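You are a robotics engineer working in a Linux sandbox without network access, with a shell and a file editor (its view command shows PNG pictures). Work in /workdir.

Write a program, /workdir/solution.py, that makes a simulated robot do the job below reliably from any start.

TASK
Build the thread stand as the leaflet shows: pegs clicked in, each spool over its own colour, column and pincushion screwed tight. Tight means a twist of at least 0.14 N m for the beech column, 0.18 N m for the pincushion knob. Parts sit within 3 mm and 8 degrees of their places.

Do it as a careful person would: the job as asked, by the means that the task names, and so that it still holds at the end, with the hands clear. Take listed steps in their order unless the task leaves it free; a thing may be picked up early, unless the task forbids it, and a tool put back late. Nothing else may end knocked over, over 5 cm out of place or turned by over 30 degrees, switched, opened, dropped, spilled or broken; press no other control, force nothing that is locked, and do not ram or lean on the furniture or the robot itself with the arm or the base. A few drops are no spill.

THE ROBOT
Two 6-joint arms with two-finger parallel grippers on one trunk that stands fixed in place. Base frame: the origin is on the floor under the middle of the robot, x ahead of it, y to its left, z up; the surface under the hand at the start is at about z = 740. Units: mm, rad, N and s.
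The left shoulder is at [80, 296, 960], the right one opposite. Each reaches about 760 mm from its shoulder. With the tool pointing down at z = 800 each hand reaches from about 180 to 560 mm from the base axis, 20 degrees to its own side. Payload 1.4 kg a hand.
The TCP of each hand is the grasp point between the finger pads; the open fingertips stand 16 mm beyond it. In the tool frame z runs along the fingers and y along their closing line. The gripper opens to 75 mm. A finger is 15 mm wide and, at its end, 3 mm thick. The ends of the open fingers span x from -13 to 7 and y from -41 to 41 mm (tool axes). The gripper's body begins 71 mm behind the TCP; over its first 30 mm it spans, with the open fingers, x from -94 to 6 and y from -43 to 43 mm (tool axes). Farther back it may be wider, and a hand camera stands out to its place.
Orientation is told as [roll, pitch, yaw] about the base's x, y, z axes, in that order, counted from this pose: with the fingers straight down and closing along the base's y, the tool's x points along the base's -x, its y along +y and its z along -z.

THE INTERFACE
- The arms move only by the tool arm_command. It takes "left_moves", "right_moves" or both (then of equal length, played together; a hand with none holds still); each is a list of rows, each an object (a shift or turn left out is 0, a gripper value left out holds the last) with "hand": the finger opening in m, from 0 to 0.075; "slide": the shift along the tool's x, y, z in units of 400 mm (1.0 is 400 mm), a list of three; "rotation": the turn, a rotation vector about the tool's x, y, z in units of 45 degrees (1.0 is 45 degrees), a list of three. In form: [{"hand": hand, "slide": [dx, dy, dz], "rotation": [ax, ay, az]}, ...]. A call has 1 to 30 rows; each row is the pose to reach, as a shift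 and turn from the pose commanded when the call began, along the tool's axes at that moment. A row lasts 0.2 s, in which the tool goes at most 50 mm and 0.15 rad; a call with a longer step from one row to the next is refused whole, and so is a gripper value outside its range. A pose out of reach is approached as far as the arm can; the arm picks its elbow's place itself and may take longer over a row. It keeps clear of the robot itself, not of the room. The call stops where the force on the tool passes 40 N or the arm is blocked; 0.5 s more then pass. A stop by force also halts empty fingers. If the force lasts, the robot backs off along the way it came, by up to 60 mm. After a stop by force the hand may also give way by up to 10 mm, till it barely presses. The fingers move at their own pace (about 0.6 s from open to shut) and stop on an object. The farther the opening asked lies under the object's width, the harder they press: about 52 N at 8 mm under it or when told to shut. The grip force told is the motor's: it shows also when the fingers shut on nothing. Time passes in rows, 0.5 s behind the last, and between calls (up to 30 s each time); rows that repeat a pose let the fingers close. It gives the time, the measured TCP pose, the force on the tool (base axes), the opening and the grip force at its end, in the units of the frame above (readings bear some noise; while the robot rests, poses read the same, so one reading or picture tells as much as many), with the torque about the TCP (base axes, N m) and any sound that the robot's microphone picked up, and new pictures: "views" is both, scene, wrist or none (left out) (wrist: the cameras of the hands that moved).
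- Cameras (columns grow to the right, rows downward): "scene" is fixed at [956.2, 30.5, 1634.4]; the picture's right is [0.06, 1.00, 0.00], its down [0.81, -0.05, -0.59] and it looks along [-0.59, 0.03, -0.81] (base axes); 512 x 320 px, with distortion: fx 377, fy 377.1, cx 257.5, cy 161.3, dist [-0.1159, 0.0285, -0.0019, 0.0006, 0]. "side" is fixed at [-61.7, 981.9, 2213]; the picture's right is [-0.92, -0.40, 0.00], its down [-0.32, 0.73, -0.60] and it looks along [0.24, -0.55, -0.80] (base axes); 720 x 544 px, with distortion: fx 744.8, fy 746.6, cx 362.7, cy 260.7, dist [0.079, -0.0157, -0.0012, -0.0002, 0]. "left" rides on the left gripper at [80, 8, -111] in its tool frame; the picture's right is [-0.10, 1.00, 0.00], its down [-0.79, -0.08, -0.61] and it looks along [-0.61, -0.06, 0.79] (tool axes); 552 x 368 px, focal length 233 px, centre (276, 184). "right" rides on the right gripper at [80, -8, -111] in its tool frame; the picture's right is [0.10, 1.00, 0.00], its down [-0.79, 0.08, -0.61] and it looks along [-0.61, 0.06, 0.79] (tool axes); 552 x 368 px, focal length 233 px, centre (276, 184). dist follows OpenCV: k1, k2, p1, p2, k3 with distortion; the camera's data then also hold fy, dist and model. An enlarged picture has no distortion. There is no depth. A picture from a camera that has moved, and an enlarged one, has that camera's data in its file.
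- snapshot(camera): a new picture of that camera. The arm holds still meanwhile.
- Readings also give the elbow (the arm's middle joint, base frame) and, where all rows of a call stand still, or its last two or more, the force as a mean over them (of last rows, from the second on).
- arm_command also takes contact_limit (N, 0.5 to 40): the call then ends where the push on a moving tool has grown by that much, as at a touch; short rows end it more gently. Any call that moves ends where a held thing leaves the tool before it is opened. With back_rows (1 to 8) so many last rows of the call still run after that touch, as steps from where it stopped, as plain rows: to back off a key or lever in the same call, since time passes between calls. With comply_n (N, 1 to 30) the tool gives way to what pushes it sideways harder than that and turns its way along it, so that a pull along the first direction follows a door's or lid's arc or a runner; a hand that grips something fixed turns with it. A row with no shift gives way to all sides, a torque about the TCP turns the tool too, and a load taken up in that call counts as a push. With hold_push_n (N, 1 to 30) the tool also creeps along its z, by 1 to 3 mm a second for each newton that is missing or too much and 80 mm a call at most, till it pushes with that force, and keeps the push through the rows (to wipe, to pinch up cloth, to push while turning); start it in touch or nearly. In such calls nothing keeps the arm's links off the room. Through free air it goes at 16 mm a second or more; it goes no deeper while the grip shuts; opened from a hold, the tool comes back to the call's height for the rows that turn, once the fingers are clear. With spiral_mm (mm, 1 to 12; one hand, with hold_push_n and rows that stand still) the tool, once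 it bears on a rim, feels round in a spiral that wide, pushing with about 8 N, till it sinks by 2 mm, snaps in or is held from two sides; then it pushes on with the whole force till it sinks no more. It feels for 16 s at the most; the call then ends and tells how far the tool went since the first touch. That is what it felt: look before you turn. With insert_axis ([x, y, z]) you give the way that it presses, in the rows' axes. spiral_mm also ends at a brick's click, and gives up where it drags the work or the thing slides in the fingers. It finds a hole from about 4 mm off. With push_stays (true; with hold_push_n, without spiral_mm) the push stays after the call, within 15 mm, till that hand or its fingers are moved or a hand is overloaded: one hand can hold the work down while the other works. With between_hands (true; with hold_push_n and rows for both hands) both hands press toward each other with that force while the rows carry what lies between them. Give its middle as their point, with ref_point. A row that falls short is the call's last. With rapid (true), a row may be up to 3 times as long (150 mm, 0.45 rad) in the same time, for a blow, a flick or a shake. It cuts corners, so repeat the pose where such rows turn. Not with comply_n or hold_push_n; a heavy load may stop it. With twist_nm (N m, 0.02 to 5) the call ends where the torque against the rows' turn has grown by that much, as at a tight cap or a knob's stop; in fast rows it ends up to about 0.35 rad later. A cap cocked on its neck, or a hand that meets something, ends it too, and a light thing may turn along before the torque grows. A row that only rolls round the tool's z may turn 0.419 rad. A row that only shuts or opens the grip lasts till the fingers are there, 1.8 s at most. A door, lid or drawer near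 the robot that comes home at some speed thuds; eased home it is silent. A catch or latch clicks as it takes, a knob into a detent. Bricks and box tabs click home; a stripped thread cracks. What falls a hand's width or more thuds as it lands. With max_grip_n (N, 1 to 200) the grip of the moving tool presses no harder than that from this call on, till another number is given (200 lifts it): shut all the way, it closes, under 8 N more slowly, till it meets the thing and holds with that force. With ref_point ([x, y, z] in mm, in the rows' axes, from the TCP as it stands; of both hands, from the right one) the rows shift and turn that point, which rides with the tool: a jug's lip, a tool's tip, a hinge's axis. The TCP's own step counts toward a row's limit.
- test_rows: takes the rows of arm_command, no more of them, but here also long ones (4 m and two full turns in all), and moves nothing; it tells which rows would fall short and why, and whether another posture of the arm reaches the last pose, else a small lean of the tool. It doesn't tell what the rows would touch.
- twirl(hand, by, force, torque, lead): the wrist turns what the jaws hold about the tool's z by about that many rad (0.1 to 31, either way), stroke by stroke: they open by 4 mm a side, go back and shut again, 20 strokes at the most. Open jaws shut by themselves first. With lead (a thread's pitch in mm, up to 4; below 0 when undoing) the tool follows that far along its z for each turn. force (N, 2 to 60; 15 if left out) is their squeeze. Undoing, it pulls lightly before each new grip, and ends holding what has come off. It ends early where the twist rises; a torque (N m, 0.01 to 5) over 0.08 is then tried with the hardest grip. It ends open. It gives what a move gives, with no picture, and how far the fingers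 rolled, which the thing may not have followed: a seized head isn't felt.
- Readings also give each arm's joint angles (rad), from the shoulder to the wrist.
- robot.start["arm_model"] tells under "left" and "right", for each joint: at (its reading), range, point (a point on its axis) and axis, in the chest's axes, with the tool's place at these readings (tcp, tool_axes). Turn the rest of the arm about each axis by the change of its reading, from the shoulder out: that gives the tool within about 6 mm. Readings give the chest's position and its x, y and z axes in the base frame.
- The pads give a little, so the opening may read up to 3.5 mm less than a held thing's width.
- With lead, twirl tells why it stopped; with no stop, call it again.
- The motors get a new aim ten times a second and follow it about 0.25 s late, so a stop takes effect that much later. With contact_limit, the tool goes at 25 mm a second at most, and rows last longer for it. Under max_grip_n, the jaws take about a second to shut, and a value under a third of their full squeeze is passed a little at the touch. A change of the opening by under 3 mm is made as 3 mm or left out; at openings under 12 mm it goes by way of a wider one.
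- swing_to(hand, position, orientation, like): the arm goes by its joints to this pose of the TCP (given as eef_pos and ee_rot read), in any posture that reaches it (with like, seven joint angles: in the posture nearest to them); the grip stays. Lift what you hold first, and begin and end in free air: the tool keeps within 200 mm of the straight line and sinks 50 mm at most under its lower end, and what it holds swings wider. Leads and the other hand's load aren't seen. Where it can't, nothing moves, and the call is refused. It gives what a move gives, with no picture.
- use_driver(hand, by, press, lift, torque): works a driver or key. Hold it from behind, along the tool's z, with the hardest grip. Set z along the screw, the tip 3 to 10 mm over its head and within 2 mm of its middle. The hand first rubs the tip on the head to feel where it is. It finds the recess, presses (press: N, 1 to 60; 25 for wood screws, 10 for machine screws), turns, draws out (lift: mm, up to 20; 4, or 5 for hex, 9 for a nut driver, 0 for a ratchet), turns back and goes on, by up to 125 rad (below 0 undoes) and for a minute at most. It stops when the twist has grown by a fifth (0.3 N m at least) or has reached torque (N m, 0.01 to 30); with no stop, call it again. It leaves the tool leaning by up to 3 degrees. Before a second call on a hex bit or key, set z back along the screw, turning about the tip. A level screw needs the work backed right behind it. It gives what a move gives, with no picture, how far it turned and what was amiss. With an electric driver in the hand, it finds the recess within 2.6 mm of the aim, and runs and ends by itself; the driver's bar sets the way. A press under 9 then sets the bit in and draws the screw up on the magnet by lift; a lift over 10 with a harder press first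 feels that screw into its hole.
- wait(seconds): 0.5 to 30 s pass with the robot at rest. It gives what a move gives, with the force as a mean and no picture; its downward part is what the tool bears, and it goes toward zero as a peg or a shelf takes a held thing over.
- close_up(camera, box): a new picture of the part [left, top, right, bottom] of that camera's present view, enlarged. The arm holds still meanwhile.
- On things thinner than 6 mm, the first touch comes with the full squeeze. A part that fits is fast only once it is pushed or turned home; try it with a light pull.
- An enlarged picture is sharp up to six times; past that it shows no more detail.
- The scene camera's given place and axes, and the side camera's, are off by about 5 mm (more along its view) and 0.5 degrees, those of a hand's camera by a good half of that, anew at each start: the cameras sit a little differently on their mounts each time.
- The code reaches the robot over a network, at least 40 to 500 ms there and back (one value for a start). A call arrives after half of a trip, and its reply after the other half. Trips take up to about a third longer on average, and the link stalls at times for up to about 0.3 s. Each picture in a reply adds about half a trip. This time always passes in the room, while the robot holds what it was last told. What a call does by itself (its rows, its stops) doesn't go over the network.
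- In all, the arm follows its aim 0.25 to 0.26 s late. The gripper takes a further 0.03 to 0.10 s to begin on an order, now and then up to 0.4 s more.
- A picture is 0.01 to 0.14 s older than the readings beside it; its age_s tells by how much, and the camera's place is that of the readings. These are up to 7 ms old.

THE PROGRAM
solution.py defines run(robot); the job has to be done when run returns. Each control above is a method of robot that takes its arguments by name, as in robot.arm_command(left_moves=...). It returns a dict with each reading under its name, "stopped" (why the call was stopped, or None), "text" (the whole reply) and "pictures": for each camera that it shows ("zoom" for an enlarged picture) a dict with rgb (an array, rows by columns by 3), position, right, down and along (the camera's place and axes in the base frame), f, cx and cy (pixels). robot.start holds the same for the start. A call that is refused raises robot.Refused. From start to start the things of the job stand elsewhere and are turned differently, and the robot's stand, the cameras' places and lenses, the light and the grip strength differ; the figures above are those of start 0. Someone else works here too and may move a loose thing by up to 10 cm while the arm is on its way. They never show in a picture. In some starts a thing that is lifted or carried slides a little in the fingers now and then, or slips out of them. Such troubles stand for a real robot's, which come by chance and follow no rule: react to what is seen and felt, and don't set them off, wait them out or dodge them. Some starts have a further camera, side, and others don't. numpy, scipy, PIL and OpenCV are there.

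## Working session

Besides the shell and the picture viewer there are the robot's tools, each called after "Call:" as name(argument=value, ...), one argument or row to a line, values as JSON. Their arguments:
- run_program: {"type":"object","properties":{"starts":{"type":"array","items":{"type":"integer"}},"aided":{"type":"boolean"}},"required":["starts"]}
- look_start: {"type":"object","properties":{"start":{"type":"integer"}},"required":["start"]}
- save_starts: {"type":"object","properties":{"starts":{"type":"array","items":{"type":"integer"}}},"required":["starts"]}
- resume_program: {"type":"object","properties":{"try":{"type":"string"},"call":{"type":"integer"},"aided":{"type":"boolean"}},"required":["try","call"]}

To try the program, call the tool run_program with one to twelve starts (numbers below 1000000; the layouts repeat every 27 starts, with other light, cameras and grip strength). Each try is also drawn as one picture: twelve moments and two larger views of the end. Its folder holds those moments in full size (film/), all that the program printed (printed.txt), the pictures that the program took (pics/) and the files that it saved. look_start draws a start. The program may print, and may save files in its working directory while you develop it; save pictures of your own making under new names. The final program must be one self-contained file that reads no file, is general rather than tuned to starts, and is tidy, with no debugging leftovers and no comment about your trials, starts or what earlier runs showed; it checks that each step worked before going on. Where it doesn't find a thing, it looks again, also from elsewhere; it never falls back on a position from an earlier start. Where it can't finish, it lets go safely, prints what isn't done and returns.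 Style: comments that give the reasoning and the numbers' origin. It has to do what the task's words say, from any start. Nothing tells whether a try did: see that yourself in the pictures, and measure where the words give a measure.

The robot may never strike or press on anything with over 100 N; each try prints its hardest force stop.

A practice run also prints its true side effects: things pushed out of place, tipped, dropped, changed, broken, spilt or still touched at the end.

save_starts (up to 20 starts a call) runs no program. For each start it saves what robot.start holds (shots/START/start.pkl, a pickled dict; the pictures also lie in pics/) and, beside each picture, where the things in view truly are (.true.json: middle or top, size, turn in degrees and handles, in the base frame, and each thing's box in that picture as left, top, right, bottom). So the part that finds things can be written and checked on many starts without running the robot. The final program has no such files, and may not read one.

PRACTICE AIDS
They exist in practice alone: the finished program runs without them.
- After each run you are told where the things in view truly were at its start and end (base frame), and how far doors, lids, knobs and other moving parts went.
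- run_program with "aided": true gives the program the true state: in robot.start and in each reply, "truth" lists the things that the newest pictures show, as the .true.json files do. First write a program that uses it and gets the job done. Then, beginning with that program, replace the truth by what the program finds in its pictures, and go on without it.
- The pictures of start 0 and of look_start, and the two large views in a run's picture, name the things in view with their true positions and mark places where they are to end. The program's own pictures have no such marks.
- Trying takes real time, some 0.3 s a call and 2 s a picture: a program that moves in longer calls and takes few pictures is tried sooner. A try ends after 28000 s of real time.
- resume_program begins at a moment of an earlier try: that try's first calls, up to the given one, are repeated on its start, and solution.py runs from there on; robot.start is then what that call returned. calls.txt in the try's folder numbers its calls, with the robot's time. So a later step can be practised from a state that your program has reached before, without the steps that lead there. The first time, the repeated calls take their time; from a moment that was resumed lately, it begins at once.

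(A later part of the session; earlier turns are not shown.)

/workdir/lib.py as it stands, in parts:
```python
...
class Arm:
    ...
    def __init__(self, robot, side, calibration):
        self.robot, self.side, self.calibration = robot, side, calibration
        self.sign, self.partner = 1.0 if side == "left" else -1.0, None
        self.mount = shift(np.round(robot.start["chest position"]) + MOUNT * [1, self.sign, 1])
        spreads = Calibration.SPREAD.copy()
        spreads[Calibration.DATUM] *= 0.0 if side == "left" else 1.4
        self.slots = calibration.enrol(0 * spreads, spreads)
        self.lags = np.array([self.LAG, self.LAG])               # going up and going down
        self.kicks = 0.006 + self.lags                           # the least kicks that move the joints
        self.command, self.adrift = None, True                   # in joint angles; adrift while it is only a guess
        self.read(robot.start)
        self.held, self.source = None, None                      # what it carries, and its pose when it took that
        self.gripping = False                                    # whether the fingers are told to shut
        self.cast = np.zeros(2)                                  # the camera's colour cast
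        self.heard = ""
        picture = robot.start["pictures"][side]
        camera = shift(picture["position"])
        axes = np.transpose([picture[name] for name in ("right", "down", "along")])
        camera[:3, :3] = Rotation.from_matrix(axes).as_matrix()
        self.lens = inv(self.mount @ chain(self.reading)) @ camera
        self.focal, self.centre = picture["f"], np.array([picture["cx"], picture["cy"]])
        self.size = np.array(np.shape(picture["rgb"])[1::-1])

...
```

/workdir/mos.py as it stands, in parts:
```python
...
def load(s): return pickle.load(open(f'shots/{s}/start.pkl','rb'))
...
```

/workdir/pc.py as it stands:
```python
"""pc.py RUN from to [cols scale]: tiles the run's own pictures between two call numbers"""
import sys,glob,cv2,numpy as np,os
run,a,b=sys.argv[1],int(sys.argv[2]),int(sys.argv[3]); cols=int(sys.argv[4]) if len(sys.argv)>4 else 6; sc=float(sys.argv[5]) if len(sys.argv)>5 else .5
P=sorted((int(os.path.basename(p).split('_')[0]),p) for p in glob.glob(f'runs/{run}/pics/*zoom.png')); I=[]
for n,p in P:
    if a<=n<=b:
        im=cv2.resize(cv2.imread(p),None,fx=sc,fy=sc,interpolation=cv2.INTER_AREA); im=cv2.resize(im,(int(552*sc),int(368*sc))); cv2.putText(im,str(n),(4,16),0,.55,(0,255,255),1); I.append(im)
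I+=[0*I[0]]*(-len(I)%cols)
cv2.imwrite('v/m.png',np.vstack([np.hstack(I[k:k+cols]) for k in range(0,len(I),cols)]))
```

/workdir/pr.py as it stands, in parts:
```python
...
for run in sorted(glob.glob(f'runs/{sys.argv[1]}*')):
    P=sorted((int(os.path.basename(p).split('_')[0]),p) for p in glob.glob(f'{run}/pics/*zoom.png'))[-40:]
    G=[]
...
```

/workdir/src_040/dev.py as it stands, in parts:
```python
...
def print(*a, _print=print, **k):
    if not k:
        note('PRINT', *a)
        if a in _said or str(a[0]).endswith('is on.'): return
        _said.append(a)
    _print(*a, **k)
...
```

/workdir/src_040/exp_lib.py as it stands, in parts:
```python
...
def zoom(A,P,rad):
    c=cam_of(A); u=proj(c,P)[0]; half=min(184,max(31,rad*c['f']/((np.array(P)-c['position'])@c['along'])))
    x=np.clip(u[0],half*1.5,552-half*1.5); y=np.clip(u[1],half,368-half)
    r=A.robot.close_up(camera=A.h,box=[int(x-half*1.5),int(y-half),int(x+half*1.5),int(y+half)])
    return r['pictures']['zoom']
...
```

View /workdir/v/m.png

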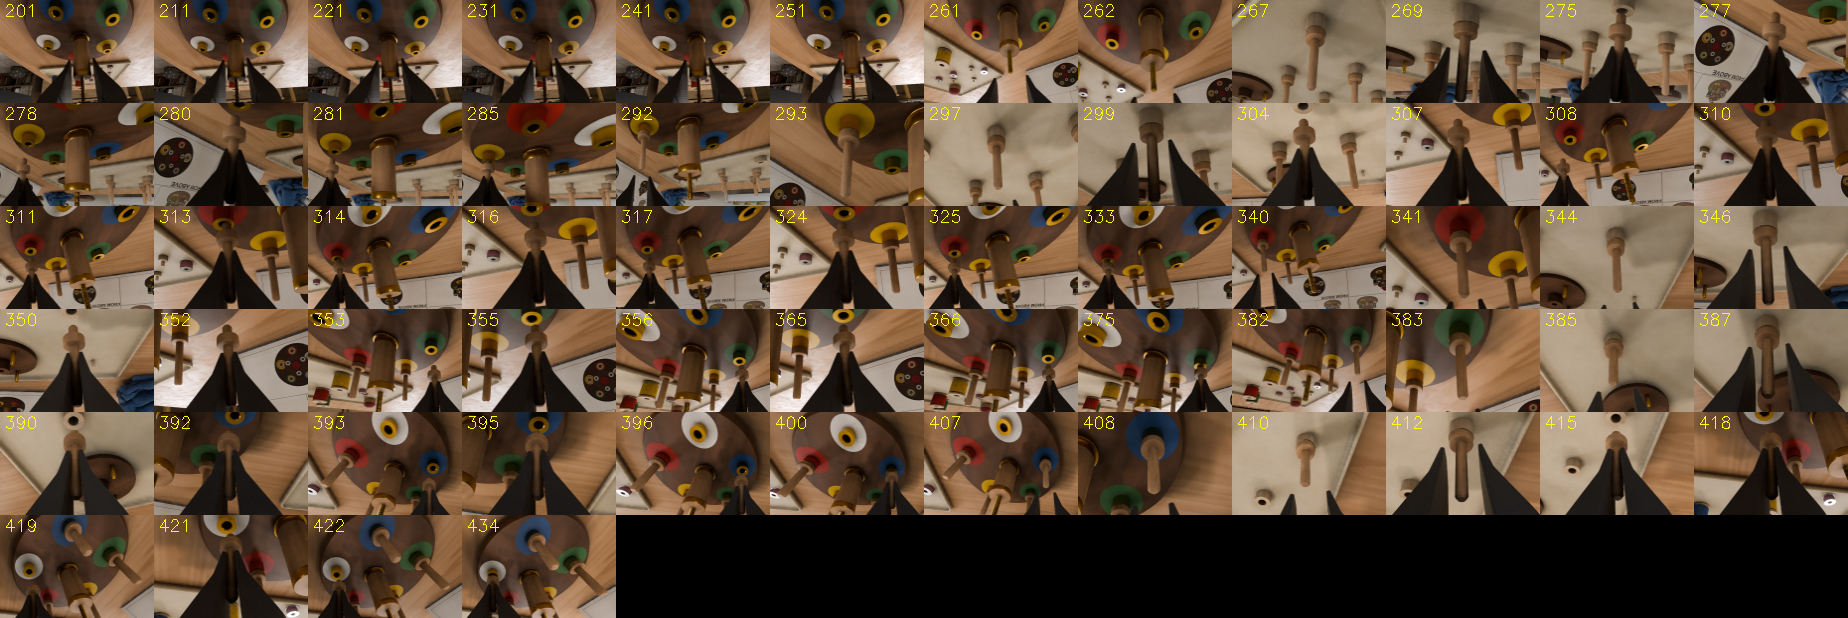

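```bash
cd /workdir && cat > ps.py <<'E'
"""ps.py: the pictures round each search in the middle of a run (the camera is then far above the table)"""
import sys,glob,cv2,numpy as np,os,json
R=[]
for s in sys.argv[2:]:
    run=f'runs/{sys.argv[1]}_start{s}'
    P=sorted((int(os.path.basename(p).split('_')[0]),p) for p in glob.glob(f'{run}/pics/*zoom.png'))
    z=[json.load(open(p[:-3]+'json'))['position'][2] for n,p in P]
    K=[k for k,(n,p) in enumerate(P[:-30]) if n>400 and z[k]>1035 and z[k-1]<990]
    print(s,[(P[k][0],z[k]) for k in K])
    k=K[0]; I=[]
    for n,p in P[k-3:k+5]:
        im=cv2.resize(cv2.imread(p),(228,152),interpolation=cv2.INTER_AREA); im=(255*(im/255)**.8).astype(np.uint8); cv2.putText(im,f'{s}:{n}',(4,16),0,.5,(0,255,255),1); I.append(im)
    R.append(np.hstack(I))
cv2.imwrite('v/s.png',np.vstack(R))
E
python3 ps.py 040 138 144 149 151 156; python3 - <<'E'
import glob,cv2,numpy as np,os
P=sorted((int(os.path.basename(p).split('_')[0]),p) for p in glob.glob('/workdir/runs/040_start143/pics/*zoom.png'))
P=[x for x in P if 330<=x[0]<=860]; print(len(P))
P=P[:30]+P[30::4]; I=[]
for n,p in P[:70]:
    im=cv2.resize(cv2.imread(p),(183,122),interpolation=cv2.INTER_AREA); cv2.putText(im,str(n),(4,14),0,.5,(0,255,255),1); I.append(im)
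I+=[0*I[0]]*(-len(I)%10)
cv2.imwrite('/workdir/v/m.png',np.vstack([np.hstack(I[k:k+10]) for k in range(0,len(I),10)]))
E
```

```text
138 [(609, 1095.9), (689, 1044.4)]
144 [(534, 1096.8)]
149 [(519, 1041.1)]
151 [(602, 1042.5)]
156 [(639, 1042.4)]
181
```

View /workdir/v/s.png

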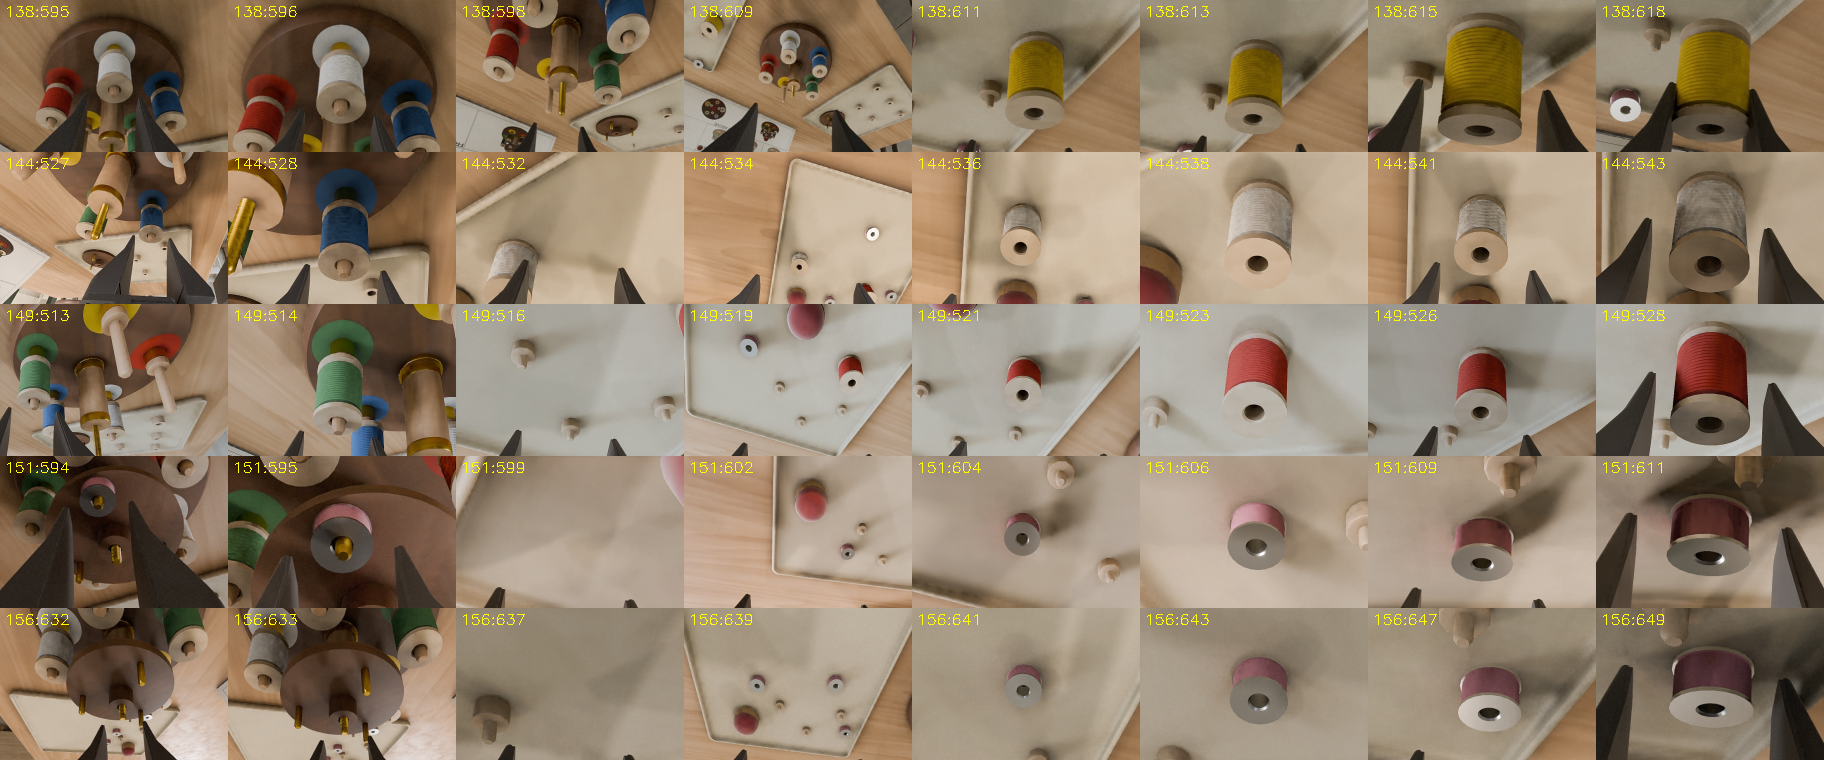

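View /workdir/v/m.png

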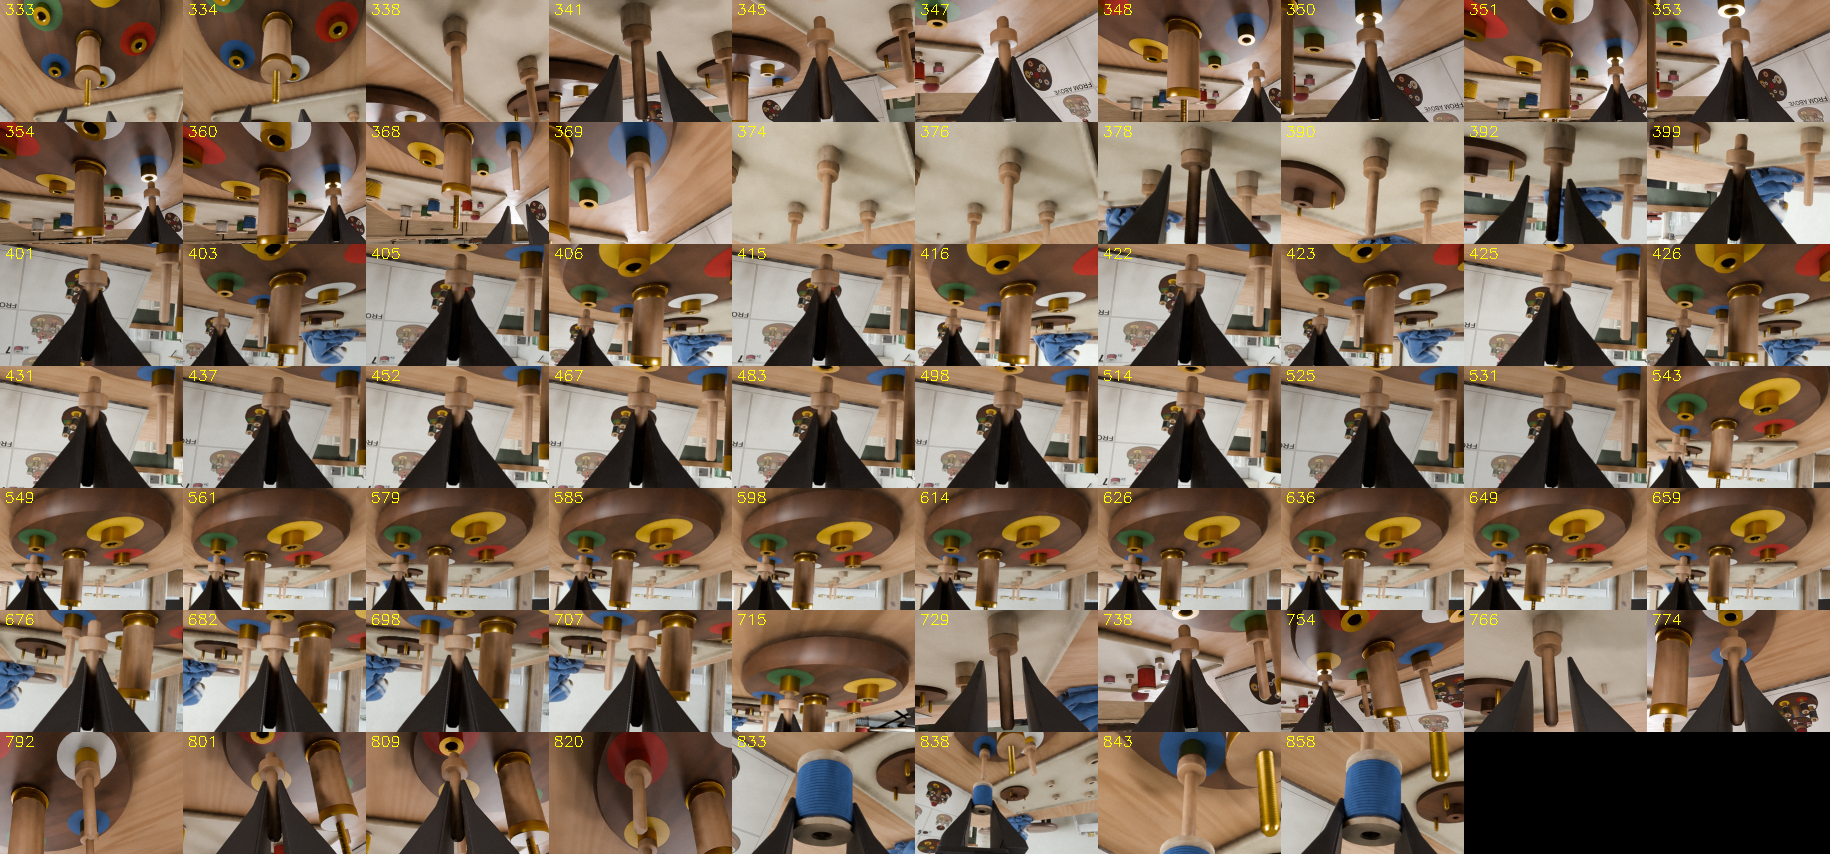

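```bash
cd /workdir && python3 pc.py 040_start138 680 712 10 0.33 && cp v/m.png v/a.png && python3 pc.py 040_start145 655 770 10 0.33 && python3 -c "
import cv2,numpy as np
cv2.imwrite('v/m.png',np.vstack([cv2.imread('v/a.png'),cv2.imread('v/m.png')]))"; grep -n -i -E "#dev|\bnote\(|pickle|\bopen\(|truth|aided|TODO|trial|\bstart [0-9]|run 0" solution.py; grep -n "^import\|^from" solution.py; cmp solution.py runs/040_start135/solution.py && echo "final file = tested file"
```

```text
10:from copy import copy
11:from functools import lru_cache
13:import cv2
14:import numpy as np
15:from scipy.optimize import linear_sum_assignment
16:from scipy.spatial import ConvexHull
17:from scipy.spatial.transform import Rotation
final file = tested file
```

View /workdir/v/m.png

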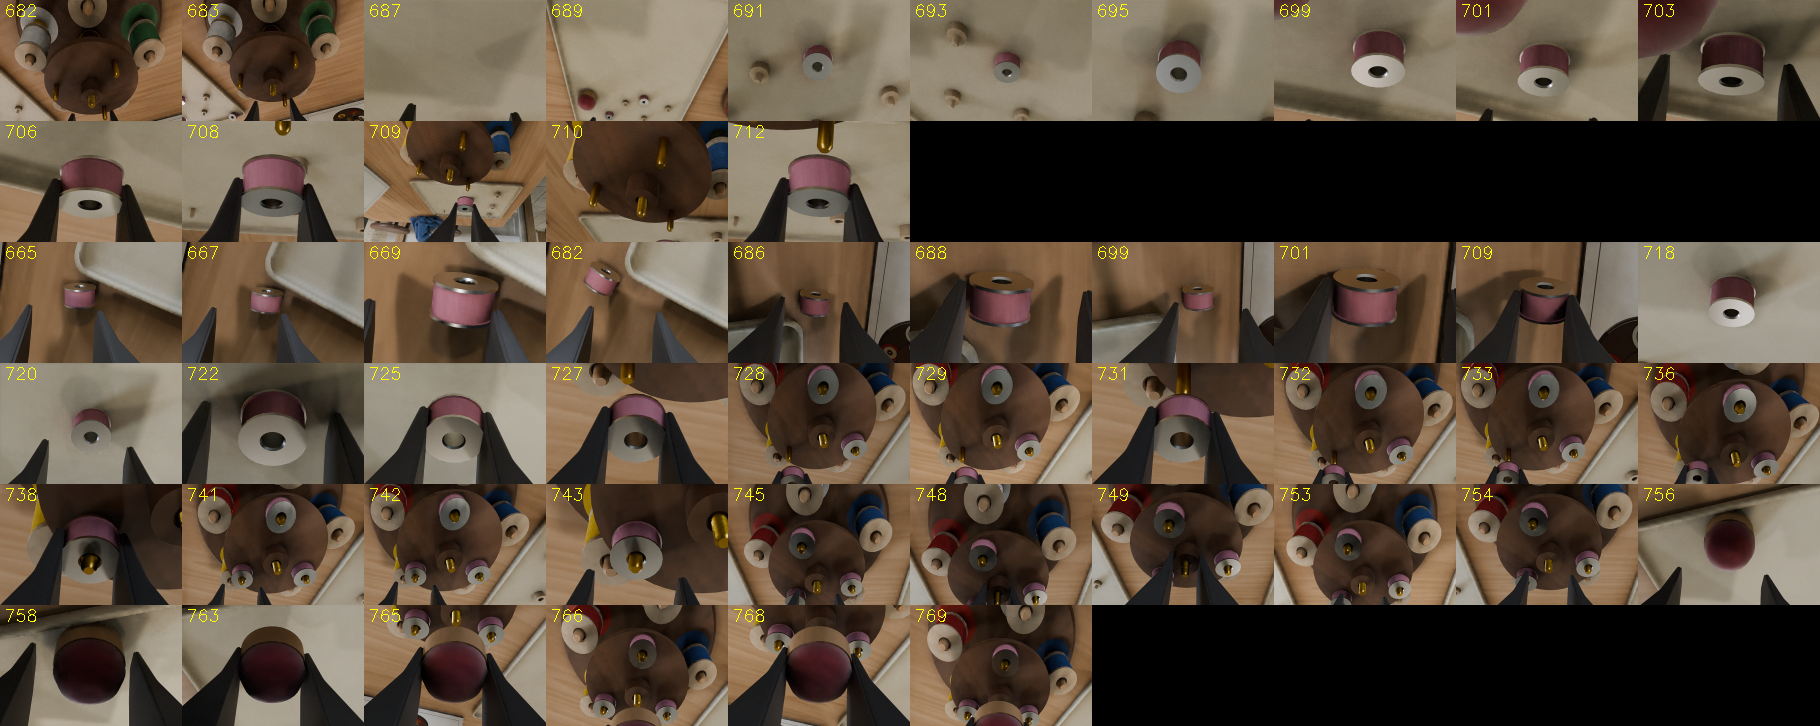

